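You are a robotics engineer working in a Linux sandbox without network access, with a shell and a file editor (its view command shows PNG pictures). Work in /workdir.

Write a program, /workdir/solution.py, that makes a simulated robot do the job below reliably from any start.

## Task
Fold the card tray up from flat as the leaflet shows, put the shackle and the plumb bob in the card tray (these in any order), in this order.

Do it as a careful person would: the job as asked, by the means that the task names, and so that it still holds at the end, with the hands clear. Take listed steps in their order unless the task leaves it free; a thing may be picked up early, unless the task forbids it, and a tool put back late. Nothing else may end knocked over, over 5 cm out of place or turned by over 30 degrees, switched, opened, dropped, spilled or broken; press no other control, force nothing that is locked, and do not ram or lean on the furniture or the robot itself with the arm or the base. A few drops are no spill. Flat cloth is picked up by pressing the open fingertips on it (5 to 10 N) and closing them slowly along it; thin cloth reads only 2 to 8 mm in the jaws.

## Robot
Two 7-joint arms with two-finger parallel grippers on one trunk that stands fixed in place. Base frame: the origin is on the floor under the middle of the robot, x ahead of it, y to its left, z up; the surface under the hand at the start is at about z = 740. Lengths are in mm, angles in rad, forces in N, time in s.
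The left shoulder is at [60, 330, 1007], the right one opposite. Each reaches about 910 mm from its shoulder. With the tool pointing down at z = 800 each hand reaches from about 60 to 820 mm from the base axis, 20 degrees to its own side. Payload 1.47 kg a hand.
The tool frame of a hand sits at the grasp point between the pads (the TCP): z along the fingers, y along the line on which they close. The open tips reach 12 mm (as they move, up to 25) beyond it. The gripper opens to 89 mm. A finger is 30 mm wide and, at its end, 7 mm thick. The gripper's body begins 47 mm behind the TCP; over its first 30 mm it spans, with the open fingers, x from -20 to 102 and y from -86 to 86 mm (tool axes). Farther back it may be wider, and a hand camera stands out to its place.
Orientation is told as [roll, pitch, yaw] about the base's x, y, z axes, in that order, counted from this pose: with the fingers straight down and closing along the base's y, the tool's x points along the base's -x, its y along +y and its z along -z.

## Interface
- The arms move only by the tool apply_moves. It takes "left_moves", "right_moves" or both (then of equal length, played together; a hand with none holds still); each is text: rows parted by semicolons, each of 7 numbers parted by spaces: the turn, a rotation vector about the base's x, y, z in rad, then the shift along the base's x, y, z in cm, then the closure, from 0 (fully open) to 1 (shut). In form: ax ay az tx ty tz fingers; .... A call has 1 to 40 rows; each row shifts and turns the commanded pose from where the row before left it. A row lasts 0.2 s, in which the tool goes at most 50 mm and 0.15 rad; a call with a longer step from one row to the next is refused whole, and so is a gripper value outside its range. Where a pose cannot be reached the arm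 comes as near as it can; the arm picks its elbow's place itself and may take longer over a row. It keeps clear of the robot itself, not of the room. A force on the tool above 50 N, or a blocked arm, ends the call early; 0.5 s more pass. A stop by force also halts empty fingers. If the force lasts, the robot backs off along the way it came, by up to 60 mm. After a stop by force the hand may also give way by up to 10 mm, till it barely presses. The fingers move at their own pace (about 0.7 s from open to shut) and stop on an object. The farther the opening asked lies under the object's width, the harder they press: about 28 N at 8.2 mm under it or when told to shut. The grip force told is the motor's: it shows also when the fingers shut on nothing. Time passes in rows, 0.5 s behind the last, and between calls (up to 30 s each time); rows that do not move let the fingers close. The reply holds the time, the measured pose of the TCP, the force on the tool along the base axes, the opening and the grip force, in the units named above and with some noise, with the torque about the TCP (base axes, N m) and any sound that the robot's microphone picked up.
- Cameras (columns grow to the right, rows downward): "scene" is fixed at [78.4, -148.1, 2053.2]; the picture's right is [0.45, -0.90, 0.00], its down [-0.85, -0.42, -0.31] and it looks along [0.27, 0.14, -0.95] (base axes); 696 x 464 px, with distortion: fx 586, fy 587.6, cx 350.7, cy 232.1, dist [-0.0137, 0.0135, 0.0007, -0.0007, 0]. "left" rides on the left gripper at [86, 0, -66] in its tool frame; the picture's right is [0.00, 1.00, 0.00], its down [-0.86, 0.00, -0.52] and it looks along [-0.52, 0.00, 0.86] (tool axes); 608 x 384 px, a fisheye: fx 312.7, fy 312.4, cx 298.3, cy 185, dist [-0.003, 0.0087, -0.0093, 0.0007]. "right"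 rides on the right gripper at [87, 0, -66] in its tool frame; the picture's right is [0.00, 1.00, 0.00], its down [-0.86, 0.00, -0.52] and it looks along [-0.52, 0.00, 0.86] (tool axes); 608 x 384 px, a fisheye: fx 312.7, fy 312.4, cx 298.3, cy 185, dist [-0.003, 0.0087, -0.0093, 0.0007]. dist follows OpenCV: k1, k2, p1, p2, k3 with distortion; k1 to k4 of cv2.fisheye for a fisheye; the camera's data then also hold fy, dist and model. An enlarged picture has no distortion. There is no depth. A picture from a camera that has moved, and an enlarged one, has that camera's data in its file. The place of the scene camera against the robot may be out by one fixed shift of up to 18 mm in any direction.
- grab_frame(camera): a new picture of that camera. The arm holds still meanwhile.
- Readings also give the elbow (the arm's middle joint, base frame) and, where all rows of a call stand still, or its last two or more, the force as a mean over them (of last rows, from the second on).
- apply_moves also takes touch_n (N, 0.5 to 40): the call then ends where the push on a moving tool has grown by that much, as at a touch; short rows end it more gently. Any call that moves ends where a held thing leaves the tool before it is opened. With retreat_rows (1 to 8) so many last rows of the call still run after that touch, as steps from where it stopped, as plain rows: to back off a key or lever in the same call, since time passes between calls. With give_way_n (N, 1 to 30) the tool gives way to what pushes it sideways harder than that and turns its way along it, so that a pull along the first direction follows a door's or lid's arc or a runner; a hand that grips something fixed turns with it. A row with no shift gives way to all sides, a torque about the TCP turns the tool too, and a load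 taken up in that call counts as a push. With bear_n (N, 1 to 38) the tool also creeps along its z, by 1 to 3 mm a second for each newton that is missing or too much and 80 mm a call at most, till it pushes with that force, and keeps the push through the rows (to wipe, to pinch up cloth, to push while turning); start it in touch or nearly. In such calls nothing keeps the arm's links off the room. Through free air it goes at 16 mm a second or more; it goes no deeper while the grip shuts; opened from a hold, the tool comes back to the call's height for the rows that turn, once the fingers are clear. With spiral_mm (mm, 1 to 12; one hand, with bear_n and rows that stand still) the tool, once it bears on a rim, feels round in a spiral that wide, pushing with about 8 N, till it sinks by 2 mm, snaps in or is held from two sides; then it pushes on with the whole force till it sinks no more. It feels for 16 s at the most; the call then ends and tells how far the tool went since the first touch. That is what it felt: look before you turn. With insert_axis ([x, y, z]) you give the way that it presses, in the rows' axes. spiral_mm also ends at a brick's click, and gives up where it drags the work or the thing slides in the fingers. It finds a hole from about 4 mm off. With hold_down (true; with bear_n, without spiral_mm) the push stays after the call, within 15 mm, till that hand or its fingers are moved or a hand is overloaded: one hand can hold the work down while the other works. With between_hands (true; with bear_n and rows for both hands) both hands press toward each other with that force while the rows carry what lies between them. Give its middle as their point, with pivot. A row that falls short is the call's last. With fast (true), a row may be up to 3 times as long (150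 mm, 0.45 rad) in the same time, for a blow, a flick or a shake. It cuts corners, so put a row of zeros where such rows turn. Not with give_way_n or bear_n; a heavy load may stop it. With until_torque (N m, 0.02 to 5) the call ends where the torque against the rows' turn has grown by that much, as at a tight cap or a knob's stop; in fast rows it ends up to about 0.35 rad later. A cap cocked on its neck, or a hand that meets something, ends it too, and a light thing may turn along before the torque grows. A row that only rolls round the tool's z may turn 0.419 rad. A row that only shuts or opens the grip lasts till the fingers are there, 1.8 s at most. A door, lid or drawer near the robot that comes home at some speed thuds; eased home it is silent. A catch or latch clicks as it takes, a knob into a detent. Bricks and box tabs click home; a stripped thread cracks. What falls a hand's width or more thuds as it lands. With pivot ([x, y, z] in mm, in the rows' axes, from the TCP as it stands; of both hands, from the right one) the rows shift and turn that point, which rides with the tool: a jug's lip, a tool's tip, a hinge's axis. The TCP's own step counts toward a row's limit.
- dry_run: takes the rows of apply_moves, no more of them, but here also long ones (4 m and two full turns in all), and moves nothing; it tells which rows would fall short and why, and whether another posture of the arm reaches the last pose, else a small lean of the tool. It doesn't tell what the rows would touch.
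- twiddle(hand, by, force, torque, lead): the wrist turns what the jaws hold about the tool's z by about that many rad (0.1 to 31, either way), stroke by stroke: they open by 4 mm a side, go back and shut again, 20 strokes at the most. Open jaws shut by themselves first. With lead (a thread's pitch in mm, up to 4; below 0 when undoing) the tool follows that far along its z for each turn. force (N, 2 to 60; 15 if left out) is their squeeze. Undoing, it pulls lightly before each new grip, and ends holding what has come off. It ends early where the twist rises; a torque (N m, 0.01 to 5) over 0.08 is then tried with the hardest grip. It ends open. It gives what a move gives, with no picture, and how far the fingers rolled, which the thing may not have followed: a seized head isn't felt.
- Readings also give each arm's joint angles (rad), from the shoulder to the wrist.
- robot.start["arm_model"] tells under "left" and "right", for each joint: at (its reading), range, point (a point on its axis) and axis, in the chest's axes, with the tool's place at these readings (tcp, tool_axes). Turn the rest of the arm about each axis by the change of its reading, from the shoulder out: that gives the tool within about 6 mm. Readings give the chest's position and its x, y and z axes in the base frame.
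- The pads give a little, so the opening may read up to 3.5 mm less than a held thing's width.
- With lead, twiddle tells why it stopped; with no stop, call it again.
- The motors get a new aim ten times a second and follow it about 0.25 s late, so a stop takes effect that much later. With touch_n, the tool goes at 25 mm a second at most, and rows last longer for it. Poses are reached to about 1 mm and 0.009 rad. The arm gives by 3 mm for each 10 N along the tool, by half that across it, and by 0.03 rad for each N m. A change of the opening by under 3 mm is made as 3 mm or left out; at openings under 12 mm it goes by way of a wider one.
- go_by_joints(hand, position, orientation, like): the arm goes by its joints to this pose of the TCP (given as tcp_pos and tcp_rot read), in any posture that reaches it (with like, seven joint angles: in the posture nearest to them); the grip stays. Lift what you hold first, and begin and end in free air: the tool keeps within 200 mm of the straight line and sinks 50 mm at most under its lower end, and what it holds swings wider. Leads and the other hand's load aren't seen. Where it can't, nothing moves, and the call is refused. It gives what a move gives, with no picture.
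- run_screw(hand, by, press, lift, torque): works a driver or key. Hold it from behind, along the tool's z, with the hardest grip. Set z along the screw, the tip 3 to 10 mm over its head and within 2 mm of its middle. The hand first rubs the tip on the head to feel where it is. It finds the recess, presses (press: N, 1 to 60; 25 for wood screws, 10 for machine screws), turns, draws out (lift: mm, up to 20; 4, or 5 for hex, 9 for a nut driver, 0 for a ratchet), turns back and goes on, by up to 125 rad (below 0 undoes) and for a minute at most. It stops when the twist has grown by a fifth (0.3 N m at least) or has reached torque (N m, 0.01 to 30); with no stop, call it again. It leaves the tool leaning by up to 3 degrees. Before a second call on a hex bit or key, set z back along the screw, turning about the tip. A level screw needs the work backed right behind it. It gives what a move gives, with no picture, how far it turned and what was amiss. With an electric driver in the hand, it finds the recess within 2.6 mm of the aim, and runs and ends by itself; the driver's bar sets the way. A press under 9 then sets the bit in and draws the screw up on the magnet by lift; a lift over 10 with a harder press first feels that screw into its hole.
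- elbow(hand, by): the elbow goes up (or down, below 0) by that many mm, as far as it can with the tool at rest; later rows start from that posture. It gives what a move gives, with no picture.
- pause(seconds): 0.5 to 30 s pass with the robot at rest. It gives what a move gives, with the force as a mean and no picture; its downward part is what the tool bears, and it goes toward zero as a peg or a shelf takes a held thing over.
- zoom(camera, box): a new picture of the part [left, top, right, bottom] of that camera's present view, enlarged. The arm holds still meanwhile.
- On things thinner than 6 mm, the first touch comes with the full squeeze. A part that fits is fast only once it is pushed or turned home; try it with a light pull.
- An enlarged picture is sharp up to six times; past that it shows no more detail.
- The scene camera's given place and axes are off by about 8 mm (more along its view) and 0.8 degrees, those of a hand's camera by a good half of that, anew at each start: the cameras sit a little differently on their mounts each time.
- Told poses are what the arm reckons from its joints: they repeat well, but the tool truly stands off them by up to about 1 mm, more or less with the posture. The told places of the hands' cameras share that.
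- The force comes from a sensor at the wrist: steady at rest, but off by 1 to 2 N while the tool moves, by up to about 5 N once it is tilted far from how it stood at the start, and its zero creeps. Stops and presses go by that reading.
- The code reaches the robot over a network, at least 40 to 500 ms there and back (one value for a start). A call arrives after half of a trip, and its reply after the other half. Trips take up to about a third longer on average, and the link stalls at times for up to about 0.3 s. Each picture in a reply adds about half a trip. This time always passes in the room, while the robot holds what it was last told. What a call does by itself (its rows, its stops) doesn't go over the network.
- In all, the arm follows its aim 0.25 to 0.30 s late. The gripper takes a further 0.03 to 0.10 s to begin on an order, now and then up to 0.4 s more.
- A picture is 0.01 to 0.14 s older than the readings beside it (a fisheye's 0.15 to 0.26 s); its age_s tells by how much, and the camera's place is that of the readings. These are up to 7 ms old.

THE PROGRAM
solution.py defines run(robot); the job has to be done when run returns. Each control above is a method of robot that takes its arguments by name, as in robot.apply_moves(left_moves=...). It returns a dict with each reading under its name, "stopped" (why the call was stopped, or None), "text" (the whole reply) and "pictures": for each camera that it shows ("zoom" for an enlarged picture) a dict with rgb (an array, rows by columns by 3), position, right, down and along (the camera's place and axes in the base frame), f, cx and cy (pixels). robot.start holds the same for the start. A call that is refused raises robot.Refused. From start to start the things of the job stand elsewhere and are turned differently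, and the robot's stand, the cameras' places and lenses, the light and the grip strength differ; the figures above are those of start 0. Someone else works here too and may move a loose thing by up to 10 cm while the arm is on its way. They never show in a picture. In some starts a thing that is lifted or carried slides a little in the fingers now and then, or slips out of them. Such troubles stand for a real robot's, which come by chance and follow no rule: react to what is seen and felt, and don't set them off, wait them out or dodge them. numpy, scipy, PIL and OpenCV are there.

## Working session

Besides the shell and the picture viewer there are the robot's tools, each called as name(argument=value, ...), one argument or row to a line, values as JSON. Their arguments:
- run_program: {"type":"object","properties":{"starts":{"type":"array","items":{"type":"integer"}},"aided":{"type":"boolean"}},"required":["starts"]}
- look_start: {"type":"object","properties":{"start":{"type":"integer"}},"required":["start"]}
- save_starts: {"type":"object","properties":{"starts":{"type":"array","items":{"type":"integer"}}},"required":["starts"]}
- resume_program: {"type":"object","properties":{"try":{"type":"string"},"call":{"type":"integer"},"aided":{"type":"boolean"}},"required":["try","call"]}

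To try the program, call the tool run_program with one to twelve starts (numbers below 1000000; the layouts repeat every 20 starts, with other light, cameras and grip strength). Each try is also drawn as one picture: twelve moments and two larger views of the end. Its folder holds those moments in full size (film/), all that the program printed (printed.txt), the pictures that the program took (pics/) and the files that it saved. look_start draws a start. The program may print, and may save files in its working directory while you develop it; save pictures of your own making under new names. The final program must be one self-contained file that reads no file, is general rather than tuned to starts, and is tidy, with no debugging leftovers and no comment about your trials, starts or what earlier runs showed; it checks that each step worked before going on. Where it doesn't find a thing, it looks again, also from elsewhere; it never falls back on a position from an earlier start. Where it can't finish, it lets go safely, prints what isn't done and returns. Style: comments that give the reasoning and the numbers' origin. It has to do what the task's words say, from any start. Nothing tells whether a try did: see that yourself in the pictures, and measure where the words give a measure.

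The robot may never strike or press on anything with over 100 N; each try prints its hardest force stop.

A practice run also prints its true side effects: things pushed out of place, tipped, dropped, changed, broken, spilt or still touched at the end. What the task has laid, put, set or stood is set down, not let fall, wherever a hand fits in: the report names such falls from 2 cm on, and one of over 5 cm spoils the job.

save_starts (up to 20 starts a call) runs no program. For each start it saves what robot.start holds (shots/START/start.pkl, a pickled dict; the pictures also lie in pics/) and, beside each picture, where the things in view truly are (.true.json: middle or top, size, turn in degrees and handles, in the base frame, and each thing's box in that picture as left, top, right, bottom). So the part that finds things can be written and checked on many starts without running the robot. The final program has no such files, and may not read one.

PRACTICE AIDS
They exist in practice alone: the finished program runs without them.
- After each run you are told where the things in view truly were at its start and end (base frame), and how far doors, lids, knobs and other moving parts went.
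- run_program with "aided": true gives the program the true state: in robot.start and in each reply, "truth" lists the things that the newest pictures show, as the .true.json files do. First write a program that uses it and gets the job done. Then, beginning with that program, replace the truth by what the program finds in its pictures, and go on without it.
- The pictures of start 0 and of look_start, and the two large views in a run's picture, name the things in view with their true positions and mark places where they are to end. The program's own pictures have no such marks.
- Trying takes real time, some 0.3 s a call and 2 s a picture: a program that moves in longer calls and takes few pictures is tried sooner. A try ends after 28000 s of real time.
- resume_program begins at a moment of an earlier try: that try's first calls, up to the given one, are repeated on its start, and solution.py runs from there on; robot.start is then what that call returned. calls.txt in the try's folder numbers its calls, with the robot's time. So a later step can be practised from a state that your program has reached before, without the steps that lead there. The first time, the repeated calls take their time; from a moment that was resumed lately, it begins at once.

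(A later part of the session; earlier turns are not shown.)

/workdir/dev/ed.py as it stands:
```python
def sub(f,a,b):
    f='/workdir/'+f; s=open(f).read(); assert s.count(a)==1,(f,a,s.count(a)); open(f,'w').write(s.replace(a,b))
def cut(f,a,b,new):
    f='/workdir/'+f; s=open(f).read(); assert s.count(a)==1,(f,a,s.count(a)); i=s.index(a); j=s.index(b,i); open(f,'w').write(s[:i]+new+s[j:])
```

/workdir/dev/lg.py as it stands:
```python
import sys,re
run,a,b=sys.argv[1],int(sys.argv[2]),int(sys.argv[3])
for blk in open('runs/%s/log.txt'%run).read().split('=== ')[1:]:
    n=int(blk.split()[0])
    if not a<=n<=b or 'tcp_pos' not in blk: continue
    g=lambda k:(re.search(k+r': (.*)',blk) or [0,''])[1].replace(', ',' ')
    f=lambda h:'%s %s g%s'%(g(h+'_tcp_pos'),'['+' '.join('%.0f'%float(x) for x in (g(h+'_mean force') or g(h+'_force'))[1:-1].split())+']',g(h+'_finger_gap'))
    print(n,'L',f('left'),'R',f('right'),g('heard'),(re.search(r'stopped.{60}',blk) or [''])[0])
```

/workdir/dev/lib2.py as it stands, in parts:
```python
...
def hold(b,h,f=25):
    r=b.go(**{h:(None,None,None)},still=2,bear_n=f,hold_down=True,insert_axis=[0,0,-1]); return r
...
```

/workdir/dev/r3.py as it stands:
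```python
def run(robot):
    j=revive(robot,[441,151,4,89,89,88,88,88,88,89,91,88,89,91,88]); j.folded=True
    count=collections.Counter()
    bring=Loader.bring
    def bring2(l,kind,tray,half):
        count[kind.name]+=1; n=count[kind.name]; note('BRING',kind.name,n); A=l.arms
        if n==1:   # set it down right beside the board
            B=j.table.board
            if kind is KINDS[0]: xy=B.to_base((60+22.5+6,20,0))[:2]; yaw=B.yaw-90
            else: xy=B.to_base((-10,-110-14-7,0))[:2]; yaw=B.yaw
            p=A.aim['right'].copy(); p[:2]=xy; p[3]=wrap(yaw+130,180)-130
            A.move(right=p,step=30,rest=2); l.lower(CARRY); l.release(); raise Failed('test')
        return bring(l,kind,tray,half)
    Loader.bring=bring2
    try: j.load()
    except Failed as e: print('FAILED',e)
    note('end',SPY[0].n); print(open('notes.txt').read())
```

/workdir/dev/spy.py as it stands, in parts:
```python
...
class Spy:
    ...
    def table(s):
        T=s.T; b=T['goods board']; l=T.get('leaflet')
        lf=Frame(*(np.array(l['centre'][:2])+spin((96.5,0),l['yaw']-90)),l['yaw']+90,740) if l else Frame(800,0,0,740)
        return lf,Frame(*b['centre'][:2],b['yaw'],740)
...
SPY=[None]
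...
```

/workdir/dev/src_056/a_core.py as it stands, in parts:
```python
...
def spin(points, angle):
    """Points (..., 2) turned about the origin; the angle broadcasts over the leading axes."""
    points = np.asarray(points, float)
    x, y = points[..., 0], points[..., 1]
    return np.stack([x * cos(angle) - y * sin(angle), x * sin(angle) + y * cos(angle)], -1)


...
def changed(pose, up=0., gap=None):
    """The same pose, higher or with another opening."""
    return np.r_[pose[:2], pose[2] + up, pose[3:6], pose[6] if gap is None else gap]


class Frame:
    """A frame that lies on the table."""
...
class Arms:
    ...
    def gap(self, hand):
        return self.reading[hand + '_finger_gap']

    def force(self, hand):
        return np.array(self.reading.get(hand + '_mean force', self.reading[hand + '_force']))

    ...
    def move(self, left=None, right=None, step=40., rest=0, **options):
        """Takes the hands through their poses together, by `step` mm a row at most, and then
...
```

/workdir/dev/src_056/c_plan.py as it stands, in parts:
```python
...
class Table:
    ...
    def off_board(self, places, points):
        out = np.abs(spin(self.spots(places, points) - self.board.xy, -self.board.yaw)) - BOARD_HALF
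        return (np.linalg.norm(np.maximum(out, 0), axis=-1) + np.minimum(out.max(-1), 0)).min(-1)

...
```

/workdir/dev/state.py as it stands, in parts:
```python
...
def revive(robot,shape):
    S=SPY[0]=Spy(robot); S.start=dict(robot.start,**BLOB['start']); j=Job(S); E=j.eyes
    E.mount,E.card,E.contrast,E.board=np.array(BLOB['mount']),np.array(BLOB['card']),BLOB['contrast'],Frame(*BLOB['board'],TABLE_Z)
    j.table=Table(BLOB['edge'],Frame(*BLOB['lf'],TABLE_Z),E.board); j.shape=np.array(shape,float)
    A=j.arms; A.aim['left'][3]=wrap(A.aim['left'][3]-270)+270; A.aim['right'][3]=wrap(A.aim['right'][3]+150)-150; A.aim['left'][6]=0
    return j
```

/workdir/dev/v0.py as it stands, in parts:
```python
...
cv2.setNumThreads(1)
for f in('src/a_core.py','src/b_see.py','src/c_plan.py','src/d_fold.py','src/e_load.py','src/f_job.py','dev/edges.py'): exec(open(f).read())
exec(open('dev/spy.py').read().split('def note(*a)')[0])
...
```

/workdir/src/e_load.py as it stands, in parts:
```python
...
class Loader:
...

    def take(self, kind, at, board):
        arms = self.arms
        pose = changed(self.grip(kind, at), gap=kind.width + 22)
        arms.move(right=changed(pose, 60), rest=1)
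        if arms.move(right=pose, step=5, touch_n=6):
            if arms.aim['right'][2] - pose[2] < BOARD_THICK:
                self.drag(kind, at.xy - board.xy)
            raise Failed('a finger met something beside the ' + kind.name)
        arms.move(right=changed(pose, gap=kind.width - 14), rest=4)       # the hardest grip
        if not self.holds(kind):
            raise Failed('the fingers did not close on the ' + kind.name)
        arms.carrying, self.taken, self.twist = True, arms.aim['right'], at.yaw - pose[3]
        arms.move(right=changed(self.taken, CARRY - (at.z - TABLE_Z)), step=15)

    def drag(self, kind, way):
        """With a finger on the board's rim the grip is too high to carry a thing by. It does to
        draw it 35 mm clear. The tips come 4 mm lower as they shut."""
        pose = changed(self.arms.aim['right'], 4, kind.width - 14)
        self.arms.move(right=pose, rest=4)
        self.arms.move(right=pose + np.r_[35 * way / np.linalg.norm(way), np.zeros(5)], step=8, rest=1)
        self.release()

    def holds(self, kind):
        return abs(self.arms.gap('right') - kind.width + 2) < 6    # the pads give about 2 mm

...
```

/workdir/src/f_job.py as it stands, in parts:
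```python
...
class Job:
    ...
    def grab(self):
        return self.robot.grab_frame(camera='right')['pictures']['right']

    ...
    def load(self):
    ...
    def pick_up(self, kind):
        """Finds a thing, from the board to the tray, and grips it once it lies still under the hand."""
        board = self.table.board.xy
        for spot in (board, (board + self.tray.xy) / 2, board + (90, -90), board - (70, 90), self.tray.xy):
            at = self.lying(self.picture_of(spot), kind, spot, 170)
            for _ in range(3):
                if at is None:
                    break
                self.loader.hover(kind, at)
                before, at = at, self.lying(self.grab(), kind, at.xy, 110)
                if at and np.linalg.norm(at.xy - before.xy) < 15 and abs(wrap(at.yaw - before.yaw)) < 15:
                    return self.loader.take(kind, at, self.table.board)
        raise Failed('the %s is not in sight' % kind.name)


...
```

resume_program(
  try="056_start148",
  call=376,
)

```text
start 148: the program ran to its end; ended at 791 s after 40 calls; force stops 0; side effects: none; picture: runs/062_start148/film.png
truly, at the start (base frame, mm): card tray middle [447.0, 186.0, 741.0], turned 109.0 degrees; shackle middle [417.0, -259.0, 759.0], turned 132.0 degrees; card tray inside top [444.0, 185.0, 743.0], turned 109.0 degrees; plumb bob middle [498.0, -186.0, 761.0], turned -148.0 degrees; goods board middle [457.0, -222.0, 744.0], turned 132.0 degrees; card tray left inner wall middle [503.0, 29.0, 741.0], turned to -0.0 degrees (shut 90.0, open 0.0); card tray left back ear middle [409.0, 57.0, 741.0], turned to 0.0 degrees (shut 90.0, open 0.0); card tray left wall top middle [494.0, 54.0, 741.0], turned to -0.0 degrees (shut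 90.0, open 0.0); card tray left outer wall middle [485.0, 80.0, 741.0], turned to 0.0 degrees (shut 90.0, open 0.0); card tray back wall middle [371.0, 159.0, 741.0], turned to -0.0 degrees (shut 90.0, open 0.0); card tray right outer wall middle [410.0, 292.0, 741.0], turned to 0.0 degrees (shut 90.0, open 0.0); card tray front wall middle [523.0, 213.0, 741.0], turned to -0.0 degrees (shut 90.0, open 0.0); card tray right back ear middle [336.0, 263.0, 741.0], turned to -0.0 degrees (shut 90.0, open 0.0); card tray right wall top middle [401.0, 318.0, 741.0], turned to -0.0 degrees (shut 90.0, open 0.0); card tray right front ear middle [486.0, 316.0, 741.0], turned to -0.0 degrees (shut 90.0, open 0.0); card tray left front ear middle [558.0, 109.0, 741.0], turned to -0.0 degrees (shut 90.0, open 0.0)
truly, at the end (base frame, mm): card tray middle [441.0, 149.0, 741.0], turned -86.0 degrees; shackle middle [529.0, -270.0, 750.0], turned 133.0 degrees; card tray inside top [445.0, 149.0, 743.0], turned -86.0 degrees; plumb bob middle [345.0, -297.0, 752.0], turned -48.0 degrees; goods board middle [456.0, -217.0, 744.0], turned 132.0 degrees; card tray left wall top middle [435.0, 234.0, 789.0], turned to 90.7 degrees (shut 90.0, open 0.0); card tray left outer wall middle [435.0, 237.0, 766.0], turned to 89.4 degrees (shut 90.0, open 0.0); card tray left inner wall middle [436.0, 230.0, 766.0], turned to 88.4 degrees (shut 90.0, open 0.0); card tray front wall middle [384.0, 145.0, 766.0], turned to 89.4 degrees (shut 90.0, open 0.0); card tray right wall top middle [446.0, 64.0, 789.0], turned to 92.4 degrees (shut 90.0, open 0.0); card tray right outer wall middle [447.0, 60.0, 766.0], turned to 89.4 degrees (shut 90.0, open 0.0); card tray back wall middle [498.0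, 152.0, 766.0], turned to 89.4 degrees (shut 90.0, open 0.0); card tray right inner wall middle [446.0, 67.0, 766.0], turned to 86.7 degrees (shut 90.0, open 0.0)
truly, parts that move: card tray left inner wall turns from 90 (shut) to 0 (open) degrees: -0 at the start, -0 to 88.4 on the way, 88.4 at the end; card tray left back ear turns from 90 (shut) to 0 (open) degrees: 0 at the start, 0 to 89.5 on the way, 89.5 at the end; card tray left wall top turns from 90 (shut) to 0 (open) degrees: -0 at the start, -0 to 90.7 on the way, 90.7 at the end; card tray left outer wall turns from 90 (shut) to 0 (open) degrees: 0 at the start, 0 to 89.4 on the way, 89.4 at the end; card tray back wall turns from 90 (shut) to 0 (open) degrees: -0 at the start, -0 to 89.4 on the way, 89.4 at the end; card tray right outer wall turns from 90 (shut) to 0 (open) degrees: 0 at the start, 0 to 89.4 on the way, 89.4 at the end; card tray front wall turns from 90 (shut) to 0 (open) degrees: -0 at the start, -0 to 89.4 on the way, 89.4 at the end; card tray right back ear turns from 90 (shut) to 0 (open) degrees: -0 at the start, -0 to -0 on the way, -0 at the end
Broken off: test
Broken off: stopped in row 6 (right hand): the arm was blocked; the commanded pose is now the measured one
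FAILED stopped in row 3 (right hand): the arm was blocked; the commanded pose is now the measured one
   3 shackle r170 z749 419,-263,222 q0.86
   7 shackle r110 z749 418,-264,222 q0.89
BRING shackle 1
   lower 1.8 gap 42.8
24 look @441,151,4 W89,89 E88,88 F89,91,88 
   24 shackle r70 z743 470,216,311 q0.00
   24 plumb bob r70 z743 472,228,321 q0.00
   27 plumb bob r170 z749 490,-185,212 q0.75
   31 plumb bob r110 z749 488,-186,212 q0.80
BRING plumb bob 1
   lower 0.5 gap 27.6
end 40
```

```bash
cd /workdir; python3 dev/lg.py 062_start148 33 40; python3 dev/jl.py 062_start148 33 40 right; cat dev/jl.py
```

```text
33 L [359.6 451.0 970.0] [0 -0 -0] g0.0 R [487.5 -185.7 776.2] [0 -0 0] g49.6  
34 L [359.6 451.0 970.0] [1 -0 -0] g0.0 R [487.3 -185.8 776.2] [-0 -0 0] g27.6  
35 L [359.7 451.0 969.9] [0 -0 -0] g0.0 R [487.6 -186.0 852.8] [-0 -1 -2] g27.6  
36 L [359.6 451.0 970.0] [1 -0 -0] g0.0 R [351.6 -302.9 852.6] [-0 -0 -2] g27.6  
37 L [359.6 451.0 970.0] [0 -0 -0] g0.0 R [350.9 -303.8 768.3] [-0 -0 -2] g27.6  stopped in row 23 (right hand): the force on the tool changed by as
38 L [359.6 451.0 970.0] [1 -0 -0] g0.0 R [350.9 -303.8 768.4] [-0 -0 -0] g38.0  
39 L [359.8 451.3 969.7] [1 0 -0] g0.0 R [352.0 -302.3 858.2] [-0 -0 -0] g38.0  stopped in row 6 (right hand): the arm was blocked; the commanded p
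40 L [360.0 451.4 980.2] [1 0 -0] g0.0 R [351.5 -303.2 867.4] [-0 -0 -0] g38.0  stopped in row 3 (right hand): the arm was blocked; the commanded p
33 488 -186 776 | 0.00 0.00 -2.59 | 0.32 0.28 0.01 2.32 -0.00 0.55 -0.23 | 184 -289 1275
34 487 -186 776 | 0.00 0.00 -2.59 | 0.32 0.28 0.01 2.32 -0.00 0.55 -0.23 | 183 -289 1275
35 488 -186 853 | 0.00 0.00 -2.59 | 0.31 0.10 0.01 2.27 -0.00 0.77 -0.23 | 138 -304 1293
36 352 -303 853 | 0.00 0.00 -0.84 | 0.30 -0.44 -0.23 2.81 -0.14 0.76 -2.11 | -12 -365 1294
37 351 -304 768 | 0.00 0.00 -0.84 | 0.34 -0.12 -0.27 2.88 -0.09 0.38 -2.15 | 78 -339 1304
38 351 -304 768 | 0.00 0.00 -0.84 | 0.34 -0.12 -0.27 2.88 -0.09 0.38 -2.15 | 78 -339 1304
39 352 -302 858 | 0.01 -0.01 -0.84 | 0.30 -0.47 -0.23 2.82 -0.15 0.77 -2.10 | -18 -367 1292
40 352 -303 867 | 0.00 -0.01 -0.84 | 0.21 -0.48 -0.12 2.80 -0.09 0.81 -2.14 | -26 -355 1291
import sys,re
run,a,b,h=sys.argv[1],int(sys.argv[2]),int(sys.argv[3]),sys.argv[4]
for blk in open('runs/%s/log.txt'%run).read().split('=== ')[1:]:
    n=int(blk.split()[0])
    if not a<=n<=b or 'tcp_pos' not in blk: continue
    g=lambda k:(re.search(k+r': (.*)',blk) or [0,''])[1].replace(', ',' ')
    r=lambda s,d:' '.join('%.*f'%(d,float(x)) for x in s[1:-1].split())
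    print(n,r(g(h+'_tcp_pos'),0),'|',r(g(h+'_tcp_rot'),2),'|',r(g(h+'_joint angles'),2),'|',r(g(h+'_elbow'),0))
```

View /workdir/runs/062_start148/film.png

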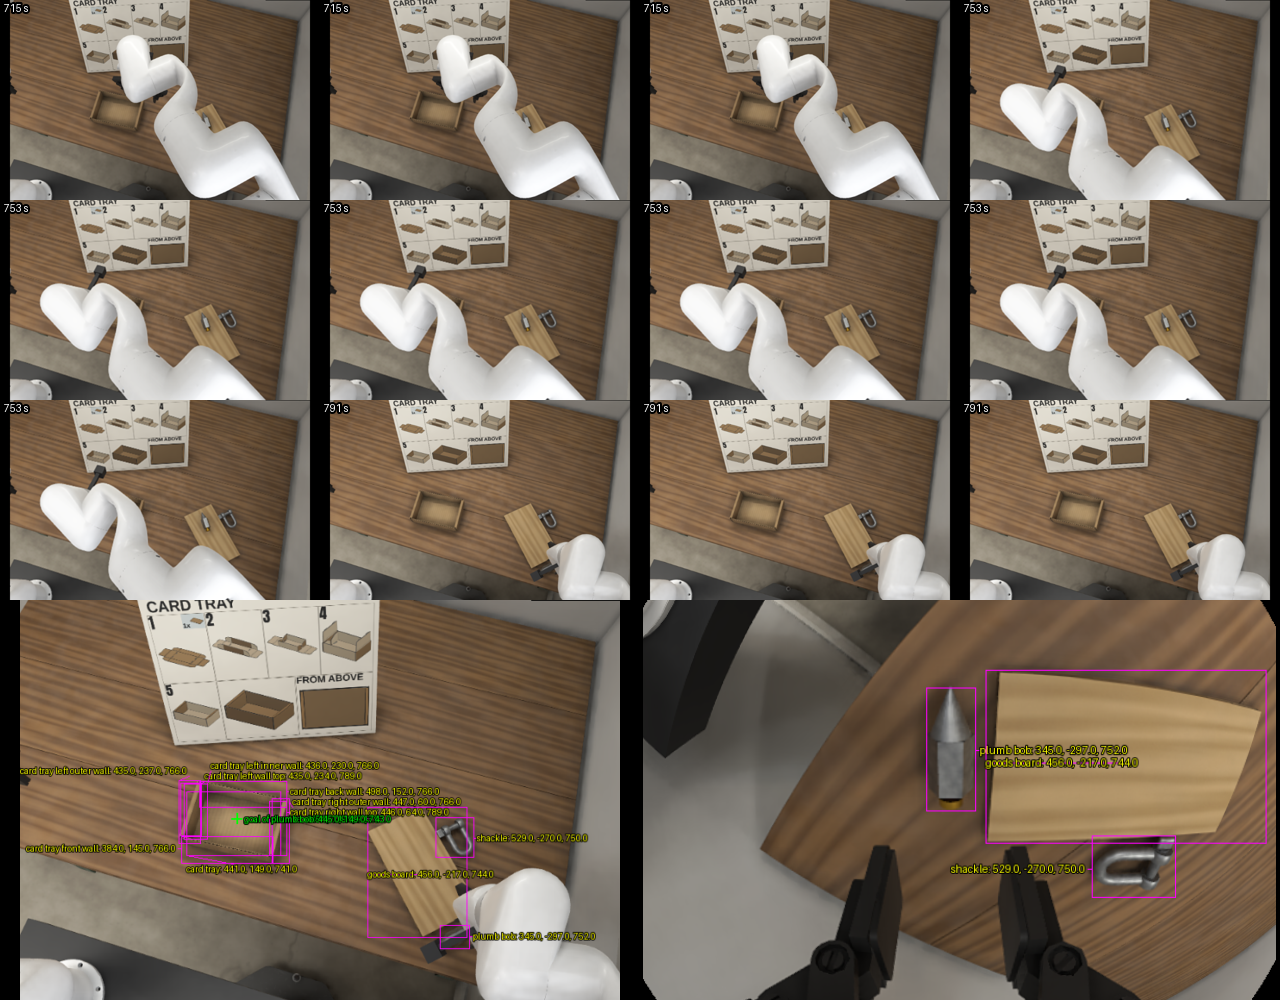

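```bash
cd /workdir; sed -i 's/B.to_base((-10,-110-14-7,0))/B.to_base((-10,110+14+7,0))/' dev/r3.py; ./mkd dev/state.py dev/r3.py
```

```text
(no output)
```

resume_program(
  try="056_start148",
  call=376,
)

```text
start 148: the program ran to its end; ended at 938 s after 124 calls; force stops 0; side effects: none; picture: runs/063_start148/film.png
truly, at the start (base frame, mm): card tray middle [447.0, 186.0, 741.0], turned 109.0 degrees; shackle middle [417.0, -259.0, 759.0], turned 132.0 degrees; card tray inside top [444.0, 185.0, 743.0], turned 109.0 degrees; plumb bob middle [498.0, -186.0, 761.0], turned -148.0 degrees; goods board middle [457.0, -222.0, 744.0], turned 132.0 degrees; card tray left inner wall middle [503.0, 29.0, 741.0], turned to -0.0 degrees (shut 90.0, open 0.0); card tray left back ear middle [409.0, 57.0, 741.0], turned to 0.0 degrees (shut 90.0, open 0.0); card tray left wall top middle [494.0, 54.0, 741.0], turned to -0.0 degrees (shut 90.0, open 0.0); card tray left outer wall middle [485.0, 80.0, 741.0], turned to 0.0 degrees (shut 90.0, open 0.0); card tray back wall middle [371.0, 159.0, 741.0], turned to -0.0 degrees (shut 90.0, open 0.0); card tray right outer wall middle [410.0, 292.0, 741.0], turned to 0.0 degrees (shut 90.0, open 0.0); card tray front wall middle [523.0, 213.0, 741.0], turned to -0.0 degrees (shut 90.0, open 0.0); card tray right back ear middle [336.0, 263.0, 741.0], turned to -0.0 degrees (shut 90.0, open 0.0); card tray right wall top middle [401.0, 318.0, 741.0], turned to -0.0 degrees (shut 90.0, open 0.0); card tray right front ear middle [486.0, 316.0, 741.0], turned to -0.0 degrees (shut 90.0, open 0.0); card tray left front ear middle [558.0, 109.0, 741.0], turned to -0.0 degrees (shut 90.0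, open 0.0)
truly, at the end (base frame, mm): card tray middle [441.0, 149.0, 741.0], turned -86.0 degrees; shackle middle [444.0, 176.0, 752.0], turned 94.0 degrees; card tray inside top [445.0, 149.0, 743.0], turned -86.0 degrees; plumb bob middle [450.0, 114.0, 755.0], turned -177.0 degrees; card tray right wall top middle [446.0, 64.0, 789.0], turned to 92.4 degrees (shut 90.0, open 0.0); card tray right outer wall middle [447.0, 61.0, 766.0], turned to 89.4 degrees (shut 90.0, open 0.0); card tray right inner wall middle [446.0, 68.0, 766.0], turned to 86.7 degrees (shut 90.0, open 0.0); card tray back wall middle [498.0, 153.0, 766.0], turned to 89.4 degrees (shut 90.0, open 0.0); card tray front wall middle [384.0, 145.0, 766.0], turned to 89.4 degrees (shut 90.0, open 0.0); card tray left wall top middle [435.0, 234.0, 789.0], turned to 90.7 degrees (shut 90.0, open 0.0); card tray left inner wall middle [436.0, 230.0, 766.0], turned to 88.4 degrees (shut 90.0, open 0.0); card tray left outer wall middle [435.0, 237.0, 766.0], turned to 89.4 degrees (shut 90.0, open 0.0); leaflet middle [731.0, 170.0, 873.0], turned -70.0 degrees; goods board middle [483.0, -263.0, 744.0], turned 147.0 degrees
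truly, parts that move: card tray left inner wall turns from 90 (shut) to 0 (open) degrees: -0 at the start, -0 to 88.4 on the way, 88.4 at the end; card tray left back ear turns from 90 (shut) to 0 (open) degrees: 0 at the start, 0 to 89.5 on the way, 89.5 at the end; card tray left wall top turns from 90 (shut) to 0 (open) degrees: -0 at the start, -0 to 90.7 on the way, 90.7 at the end; card tray left outer wall turns from 90 (shut) to 0 (open) degrees: 0 at the start, 0 to 89.4 on the way, 89.4 at the end; card tray back wall turns from 90 (shut) to 0 (open) degrees: -0 at the start, -0 to 89.4 on the way, 89.4 at the end; card tray right outer wall turns from 90 (shut) to 0 (open) degrees: 0 at the start, 0 to 89.4 on the way, 89.4 at the end; card tray front wall turns from 90 (shut) to 0 (open) degrees: -0 at the start, -0 to 89.4 on the way, 89.4 at the end; card tray right back ear turns from 90 (shut) to 0 (open) degrees: -0 at the start, -0 to 89.5 on the way, 89.5 at the end
Broken off: test
Broken off: test
Broken off: a finger met something beside the shackle
   3 shackle r170 z749 419,-263,222 q0.87
   7 shackle r110 z749 418,-264,222 q0.89
BRING shackle 1
   lower 1.6 gap 42.8
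24 look @441,150,4 W89,89 E88,88 F89,91,88 
   24 shackle r70 z743 463,218,49 q0.00
   24 plumb bob r70 z743 472,228,320 q0.00
   27 plumb bob r170 z749 489,-185,213 q0.75
   31 plumb bob r110 z749 487,-186,212 q0.80
BRING plumb bob 1
   lower 5.7 gap 27.6
48 look @441,150,4 W89,89 E88,88 F89,91,88 
   48 shackle r70 z743 378,83,312 q0.00
   48 plumb bob r70 z743 367,80,320 q0.00
   51 shackle r170 z749 530,-272,222 q0.76
   51 shackle r20 z740 532,-273,222 q0.83
   55 shackle r110 z749 534,-270,223 q0.77
   55 shackle r20 z740 530,-273,222 q0.92
70 look @441,151,4 W89,89 E88,88 F89,91,88 
   70 shackle r70 z743 466,215,311 q0.00
   70 plumb bob r70 z743 468,224,321 q0.00
   73 plumb bob r170 z749 544,-129,314 q0.88
   73 plumb bob r20 z740 546,-126,314 q0.90
   77 plumb bob r110 z749 542,-123,315 q0.79
   77 plumb bob r20 z740 546,-128,315 q0.88
BRING plumb bob 2
   m1 442,150,5 q0.69 1s
   83 plumb bob r20 z825 435,115,182 q0.76
   lower 0.9 gap 27.6
94 look @441,151,4 W89,89 E88,88 F89,91,88 
   94 shackle r70 z743 441,137,104 q0.28
   94 plumb bob r70 z743 443,114,183 q0.82
   97 shackle r170 z749 265,-200,74 q0.15
   97 shackle r20 z740 258,-188,350 q0.22
   100 shackle r170 z749 441,136,106 q0.28
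   100 shackle r20 z740 440,140,106 q0.29
   103 shackle r170 z749 600,-326,205 q0.80
   103 shackle r20 z740 602,-326,205 q0.88
   107 shackle r110 z749 604,-325,206 q0.75
   107 shackle r20 z740 599,-327,204 q0.91
BRING shackle 2
   m1 442,149,3 q0.58 1s
   113 shackle r20 z825 436,173,184 q0.71
   lower -0.1 gap 42.8
   m2 440,151,4 q0.66 1s
124 look @440,151,4 W89,89 E88,88 F89,91,88 
   124 shackle r70 z743 443,173,185 q0.87
   124 plumb bob r70 z743 443,114,183 q0.88
end 124
```

```bash
cd /workdir; python3 dev/lg.py 063_start148 54 66 | cut -d R -f2; python3 dev/lg.py 063_start148 76 82 | cut -d R -f2; python3 - <<'E'
import pickle,numpy as np,cv2
from PIL import Image
P=[pickle.load(open('runs/063_start148/pic_%03d.pkl'%n,'rb'))['pic']['rgb'] for n in (51,55,73,97)]
Image.fromarray(np.vstack([np.hstack(P[:2]),np.hstack(P[2:])])).save('v/a.png')
E
```

```text
 [531.9 -272.9 842.2] [-0 -0 -0] g88.8  
 [530.0 -272.6 825.5] [-0 -1 -1] g66.8  
 [530.4 -273.7 768.2] [-0 -1 1] g66.8  stopped in row 12 (right hand): the force on the tool changed by as
 [531.2 -272.9 773.7] [1 -0 3] g30.8  
 [558.9 -291.9 773.7] [-3 0 5] g31.2  
 [558.7 -291.9 773.7] [-1 -0 -0] g41.2  
 [558.7 -293.2 890.5] [-0 -1 1] g41.2  
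 [559.0 -293.0 906.0] [-0 -1 -0] g41.2  
 [558.9 -293.0 905.9] [-0 -1 -0] g41.2  
 [558.9 -293.1 905.9] [-0 -1 -0] g88.8  
 [389.9 150.7 969.3] [-1 0 -0] g88.8  
 [389.9 150.7 969.3] [-0 -0 -0] g88.8  
 [545.7 -126.1 843.0] [0 -0 -0] g88.8  
 [546.8 -127.5 828.1] [0 -1 -0] g50.0  
 [546.7 -127.7 768.0] [-0 -0 -0] g50.0  
 [546.5 -127.8 767.9] [-1 -0 0] g27.6  
 [546.4 -128.1 852.7] [-0 -1 -2] g27.6  
 [438.5 116.3 853.3] [-0 -1 -2] g27.6  
```

View /workdir/v/a.png

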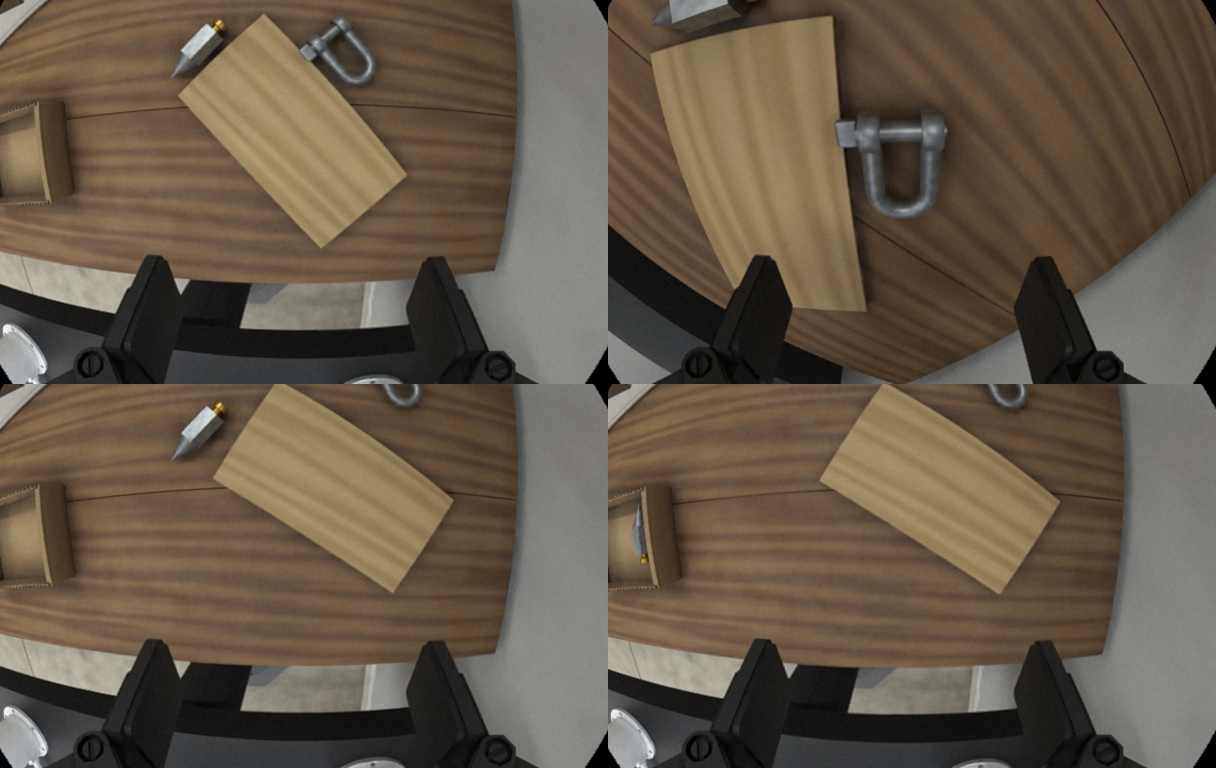

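```bash
cd /workdir; cat > /tmp/e.py <<'E'
exec(open('dev/ed.py').read())
f='src/e_load.py'
sub(f,'def take(self, kind, at, board):','def take(self, kind, at, table):')
sub(f,'self.drag(kind, at.xy - board.xy)','self.nudge(at, table)')
cut(f,'    def drag(self','    def holds(self','''    def nudge(self, at, table):
        """With a finger on the board's rim the grip would be too high to hold. Just over the rim,
        that finger closes the 11 mm to the thing and pushes it 25 mm clear."""
        shift = max((0, 36), (0, -36), key=lambda point: table.off_board(np.r_[at.xy, at.yaw], [point]))
        pose = changed(self.arms.aim['right'], 2)
        self.arms.move(right=[pose, pose + np.r_[spin(shift, at.yaw), np.zeros(5)]], step=5, rest=1)

''')
f='src/f_job.py'
sub(f,"self.loader.take(kind, at, self.table.board)","self.loader.take(kind, at, self.table)")
E
python3 /tmp/e.py; sed -i 's/B.to_base((-10,110+14+7,0))/B.to_base((-10,110+14+3,0))/' dev/r3.py; ./mkd dev/state.py dev/r3.py
```

```text
(no output)
```

resume_program(
  try="056_start148",
  call=376,
)

```text
start 148: the program ran to its end; ended at 974 s after 140 calls; force stops 0; side effects: none; picture: runs/064_start148/film.png
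truly, at the start (base frame, mm): card tray middle [447.0, 186.0, 741.0], turned 109.0 degrees; shackle middle [417.0, -259.0, 759.0], turned 132.0 degrees; card tray inside top [444.0, 185.0, 743.0], turned 109.0 degrees; plumb bob middle [498.0, -186.0, 761.0], turned -148.0 degrees; goods board middle [457.0, -222.0, 744.0], turned 132.0 degrees; card tray left inner wall middle [503.0, 29.0, 741.0], turned to -0.0 degrees (shut 90.0, open 0.0); card tray left back ear middle [409.0, 57.0, 741.0], turned to 0.0 degrees (shut 90.0, open 0.0); card tray left wall top middle [494.0, 54.0, 741.0], turned to -0.0 degrees (shut 90.0, open 0.0); card tray left outer wall middle [485.0, 80.0, 741.0], turned to 0.0 degrees (shut 90.0, open 0.0); card tray back wall middle [371.0, 159.0, 741.0], turned to -0.0 degrees (shut 90.0, open 0.0); card tray right outer wall middle [410.0, 292.0, 741.0], turned to 0.0 degrees (shut 90.0, open 0.0); card tray front wall middle [523.0, 213.0, 741.0], turned to -0.0 degrees (shut 90.0, open 0.0); card tray right back ear middle [336.0, 263.0, 741.0], turned to -0.0 degrees (shut 90.0, open 0.0); card tray right wall top middle [401.0, 318.0, 741.0], turned to -0.0 degrees (shut 90.0, open 0.0); card tray right front ear middle [486.0, 316.0, 741.0], turned to -0.0 degrees (shut 90.0, open 0.0); card tray left front ear middle [558.0, 109.0, 741.0], turned to -0.0 degrees (shut 90.0, open 0.0)
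truly, at the end (base frame, mm): card tray middle [441.0, 149.0, 741.0], turned -86.0 degrees; shackle middle [444.0, 176.0, 752.0], turned 94.0 degrees; card tray inside top [445.0, 149.0, 743.0], turned -86.0 degrees; plumb bob middle [448.0, 111.0, 755.0], turned -176.0 degrees; card tray right wall top middle [446.0, 64.0, 789.0], turned to 92.4 degrees (shut 90.0, open 0.0); card tray right outer wall middle [447.0, 60.0, 766.0], turned to 89.4 degrees (shut 90.0, open 0.0); card tray right inner wall middle [446.0, 68.0, 766.0], turned to 86.7 degrees (shut 90.0, open 0.0); card tray back wall middle [498.0, 152.0, 766.0], turned to 89.4 degrees (shut 90.0, open 0.0); card tray front wall middle [384.0, 145.0, 766.0], turned to 89.4 degrees (shut 90.0, open 0.0); card tray left wall top middle [435.0, 234.0, 789.0], turned to 90.7 degrees (shut 90.0, open 0.0); card tray left inner wall middle [436.0, 230.0, 766.0], turned to 88.4 degrees (shut 90.0, open 0.0); card tray left outer wall middle [435.0, 237.0, 766.0], turned to 89.4 degrees (shut 90.0, open 0.0); leaflet middle [731.0, 170.0, 873.0], turned -70.0 degrees; goods board middle [453.0, -218.0, 744.0], turned 131.0 degrees
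truly, parts that move: card tray left inner wall turns from 90 (shut) to 0 (open) degrees: -0 at the start, -0 to 88.4 on the way, 88.4 at the end; card tray left back ear turns from 90 (shut) to 0 (open) degrees: 0 at the start, 0 to 89.5 on the way, 89.5 at the end; card tray left wall top turns from 90 (shut) to 0 (open) degrees: -0 at the start, -0 to 90.7 on the way, 90.7 at the end; card tray left outer wall turns from 90 (shut) to 0 (open) degrees: 0 at the start, 0 to 89.4 on the way, 89.4 at the end; card tray back wall turns from 90 (shut) to 0 (open) degrees: -0 at the start, -0 to 89.4 on the way, 89.4 at the end; card tray right outer wall turns from 90 (shut) to 0 (open) degrees: 0 at the start, 0 to 89.4 on the way, 89.4 at the end; card tray front wall turns from 90 (shut) to 0 (open) degrees: -0 at the start, -0 to 89.4 on the way, 89.4 at the end; card tray right back ear turns from 90 (shut) to 0 (open) degrees: -0 at the start, -0 to 89.5 on the way, 89.5 at the end
Broken off: test
Broken off: test
Broken off: a finger met something beside the shackle
Broken off: a finger met something beside the plumb bob
   3 shackle r170 z749 419,-263,222 q0.86
   7 shackle r110 z749 418,-264,222 q0.89
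BRING shackle 1
   lower 1.4 gap 42.8
24 look @441,151,4 W89,89 E88,88 F89,91,88 
   24 shackle r70 z743 462,221,49 q0.00
   24 plumb bob r70 z743 473,228,320 q0.00
   27 plumb bob r170 z749 490,-185,212 q0.75
   31 plumb bob r110 z749 488,-186,211 q0.80
BRING plumb bob 1
   lower 6.4 gap 27.6
48 look @441,150,4 W89,89 E88,88 F89,91,88 
   48 shackle r70 z743 477,206,48 q0.00
   48 plumb bob r70 z743 478,228,320 q0.00
   51 shackle r170 z749 531,-273,222 q0.78
   51 shackle r20 z740 533,-274,222 q0.85
   55 shackle r110 z749 534,-271,223 q0.76
   55 shackle r20 z740 531,-274,222 q0.91
67 look @440,150,4 W89,89 E88,88 F89,91,88 
   67 shackle r70 z743 501,216,47 q0.00
   67 plumb bob r70 z743 493,230,320 q0.00
   70 plumb bob r170 z749 552,-124,311 q0.87
   70 plumb bob r20 z740 555,-121,311 q0.88
   74 plumb bob r110 z749 550,-118,312 q0.78
   74 plumb bob r20 z740 554,-123,312 q0.87
86 look @441,151,4 W89,89 E88,88 F89,91,88 
   86 shackle r70 z743 462,216,49 q0.00
   86 plumb bob r70 z743 469,230,321 q0.00
   89 shackle r170 z749 548,-122,224 q0.27
   89 shackle r20 z740 552,-119,224 q0.27
   92 shackle r170 z749 267,-98,274 q0.21
   92 shackle r20 z740 256,-83,10 q0.19
   95 shackle r170 z749 609,-333,217 q0.80
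   95 shackle r20 z740 610,-333,216 q0.88
   99 shackle r110 z749 612,-331,217 q0.75
   99 shackle r20 z740 608,-334,216 q0.91
BRING shackle 2
   m1 442,149,3 q0.62 1s
   105 shackle r20 z825 438,172,183 q0.73
   lower 1.0 gap 42.8
116 look @441,150,4 W89,89 E88,88 F89,91,88 
   116 shackle r70 z743 443,173,184 q0.86
   116 plumb bob r70 z743 460,192,15 q0.00
   119 plumb bob r170 z749 570,-108,312 q0.84
   119 plumb bob r20 z740 573,-105,311 q0.82
   123 plumb bob r110 z749 568,-102,312 q0.80
   123 plumb bob r20 z740 572,-107,312 q0.88
BRING plumb bob 2
   m1 441,150,5 q0.61 1s
   129 plumb bob r20 z825 437,114,183 q0.73
   lower 2.7 gap 27.6
   m2 440,151,4 q0.66 1s
140 look @440,151,4 W89,89 E88,88 F89,91,88 
   140 shackle r70 z743 443,173,184 q0.87
   140 plumb bob r70 z743 440,111,184 q0.87
end 140
```

```bash
cd /workdir; python3 dev/lg.py 064_start148 56 61 | cut -d R -f2; python3 dev/lg.py 064_start148 75 79 | cut -d R -f2; grep -n "heard" runs/064_start148/log.txt | head;  cat > dev/r4.py <<'E'
def run(robot):
    j=revive(robot,[441,151,4,89,89,88,88,88,88,89,91,88,89,91,88]); A=j.arms; S=SPY[0]
    A.aim['right'][6]=67; pose=changed(A.aim['right'],2); at=Frame(531,-274,222,740)
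    def rep(t):
        s=S.T.get('shackle'); print(t,A.reading['right_tcp_pos'],A.force('right'),A.gap('right'),s and (s['centre'],s['yaw']))
    j.grab(); rep('0')
    shift = max((0, 36), (0, -36), key=lambda point: j.table.off_board(np.r_[at.xy, at.yaw], [point]))
    for f in (0,.25,.4,.55,.7,.85,1):
        A.move(right=pose+np.r_[spin(shift,at.yaw)*f,np.zeros(5)],step=5,rest=2); j.grab(); rep(f)
E
./mkd dev/state.py dev/r4.py; grep -n " apply_moves" runs/064_start148/calls.txt | sed -n '1,2p;$p'
```

```text
 [530.9 -274.7 826.1] [-0 -1 -0] g66.8  
 [531.4 -275.5 768.4] [-1 -0 1] g66.8  stopped in row 12 (right hand): the force on the tool changed by as
 [555.4 -301.4 770.3] [-0 -1 -0] g66.8  
 [554.9 -301.5 890.4] [-1 -0 0] g66.8  
 [555.0 -301.4 890.2] [-0 -0 -0] g66.8  
 [555.0 -301.4 890.2] [-0 -0 -0] g88.8  
 [554.3 -122.7 827.7] [-1 -0 -0] g50.0  
 [554.1 -122.4 772.0] [-1 -1 1] g50.0  stopped in row 12 (right hand): the force on the tool changed by as
 [580.4 -98.6 774.3] [-1 -1 1] g50.0  
 [580.9 -98.5 889.8] [-1 -1 0] g50.0  
 [580.8 -98.6 889.6] [-0 -1 -0] g50.0  
1:1 1.6 s apply_moves
4:4 9.9 s apply_moves
510:510 968.7 s apply_moves
```

resume_program(
  try="064_start148",
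  call=433,
  aided=true,
)

```text
start 148: the program ran to its end; ended at 831 s after 15 calls; force stops 0; side effects: tr shackle is still touched; picture: runs/065_start148/film.png
truly, at the start (base frame, mm): card tray middle [447.0, 186.0, 741.0], turned 109.0 degrees; shackle middle [417.0, -259.0, 759.0], turned 132.0 degrees; card tray inside top [444.0, 185.0, 743.0], turned 109.0 degrees; plumb bob middle [498.0, -186.0, 761.0], turned -148.0 degrees; goods board middle [457.0, -222.0, 744.0], turned 132.0 degrees; card tray left inner wall middle [503.0, 29.0, 741.0], turned to -0.0 degrees (shut 90.0, open 0.0); card tray left back ear middle [409.0, 57.0, 741.0], turned to 0.0 degrees (shut 90.0, open 0.0); card tray left wall top middle [494.0, 54.0, 741.0], turned to -0.0 degrees (shut 90.0, open 0.0); card tray left outer wall middle [485.0, 80.0, 741.0], turned to 0.0 degrees (shut 90.0, open 0.0); card tray back wall middle [371.0, 159.0, 741.0], turned to -0.0 degrees (shut 90.0, open 0.0); card tray right outer wall middle [410.0, 292.0, 741.0], turned to 0.0 degrees (shut 90.0, open 0.0); card tray front wall middle [523.0, 213.0, 741.0], turned to -0.0 degrees (shut 90.0, open 0.0); card tray right back ear middle [336.0, 263.0, 741.0], turned to -0.0 degrees (shut 90.0, open 0.0); card tray right wall top middle [401.0, 318.0, 741.0], turned to -0.0 degrees (shut 90.0, open 0.0); card tray right front ear middle [486.0, 316.0, 741.0], turned to -0.0 degrees (shut 90.0, open 0.0); card tray left front ear middle [558.0, 109.0, 741.0], turned to -0.0 degrees (shut 90.0, open 0.0)
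truly, at the end (base frame, mm): card tray middle [441.0, 149.0, 741.0], turned -86.0 degrees; shackle middle [607.0, -329.0, 749.0], turned 126.0 degrees; card tray inside top [445.0, 149.0, 743.0], turned -86.0 degrees; plumb bob middle [548.0, -117.0, 752.0], turned -48.0 degrees; goods board middle [453.0, -218.0, 744.0], turned 131.0 degrees; card tray left wall top middle [435.0, 234.0, 789.0], turned to 90.7 degrees (shut 90.0, open 0.0); card tray left outer wall middle [435.0, 237.0, 766.0], turned to 89.4 degrees (shut 90.0, open 0.0); card tray left inner wall middle [436.0, 230.0, 766.0], turned to 88.4 degrees (shut 90.0, open 0.0); card tray front wall middle [384.0, 145.0, 766.0], turned to 89.4 degrees (shut 90.0, open 0.0); card tray right outer wall middle [447.0, 60.0, 766.0], turned to 89.4 degrees (shut 90.0, open 0.0); card tray right wall top middle [446.0, 64.0, 789.0], turned to 92.4 degrees (shut 90.0, open 0.0); card tray right inner wall middle [446.0, 67.0, 766.0], turned to 86.7 degrees (shut 90.0, open 0.0); card tray back wall middle [498.0, 152.0, 766.0], turned to 89.4 degrees (shut 90.0, open 0.0)
truly, parts that move: card tray left inner wall turns from 90 (shut) to 0 (open) degrees: -0 at the start, -0 to 88.4 on the way, 88.4 at the end; card tray left back ear turns from 90 (shut) to 0 (open) degrees: 0 at the start, 0 to 0 on the way, 0 at the end; card tray left wall top turns from 90 (shut) to 0 (open) degrees: -0 at the start, -0 to 90.7 on the way, 90.7 at the end; card tray left outer wall turns from 90 (shut) to 0 (open) degrees: 0 at the start, 0 to 89.4 on the way, 89.4 at the end; card tray back wall turns from 90 (shut) to 0 (open) degrees: -0 at the start, -0 to 89.4 on the way, 89.4 at the end; card tray right outer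 wall turns from 90 (shut) to 0 (open) degrees: 0 at the start, 0 to 89.4 on the way, 89.4 at the end; card tray front wall turns from 90 (shut) to 0 (open) degrees: -0 at the start, -0 to 89.4 on the way, 89.4 at the end; card tray right back ear turns from 90 (shut) to 0 (open) degrees: -0 at the start, -0 to -0 on the way, -0 at the end
0 [531.5, -275.5, 768.7] [-0.6 -0.4  0.8] 66.8 ([601.0, -324.0, 750.0], 120.0)
0 [531.0, -275.3, 769.9] [-0.5 -0.6 -0.4] 66.8 ([601.0, -324.0, 750.0], 120.0)
0.25 [537.1, -281.9, 769.9] [-0.3 -0.2 -0.4] 66.8 ([601.0, -324.0, 750.0], 120.0)
0.4 [540.6, -285.3, 770.2] [-0.7 -0.5 -0.1] 66.8 ([601.0, -324.0, 750.0], 120.0)
0.55 [544.4, -289.4, 770.5] [-0.1 -0.5 -0.2] 66.8 ([601.0, -324.0, 750.0], 120.0)
0.7 [548.3, -293.0, 770.7] [-0.4 -0.3  0.1] 66.8 ([601.0, -324.0, 750.0], 120.0)
0.85 [552.0, -297.3, 770.7] [-0.6  0.5  1.7] 67.2 ([603.0, -326.0, 749.0], 122.0)
1 [554.7, -301.1, 770.5] [-0.7  0.6  1.4] 66.8 ([607.0, -329.0, 749.0], 126.0)
```

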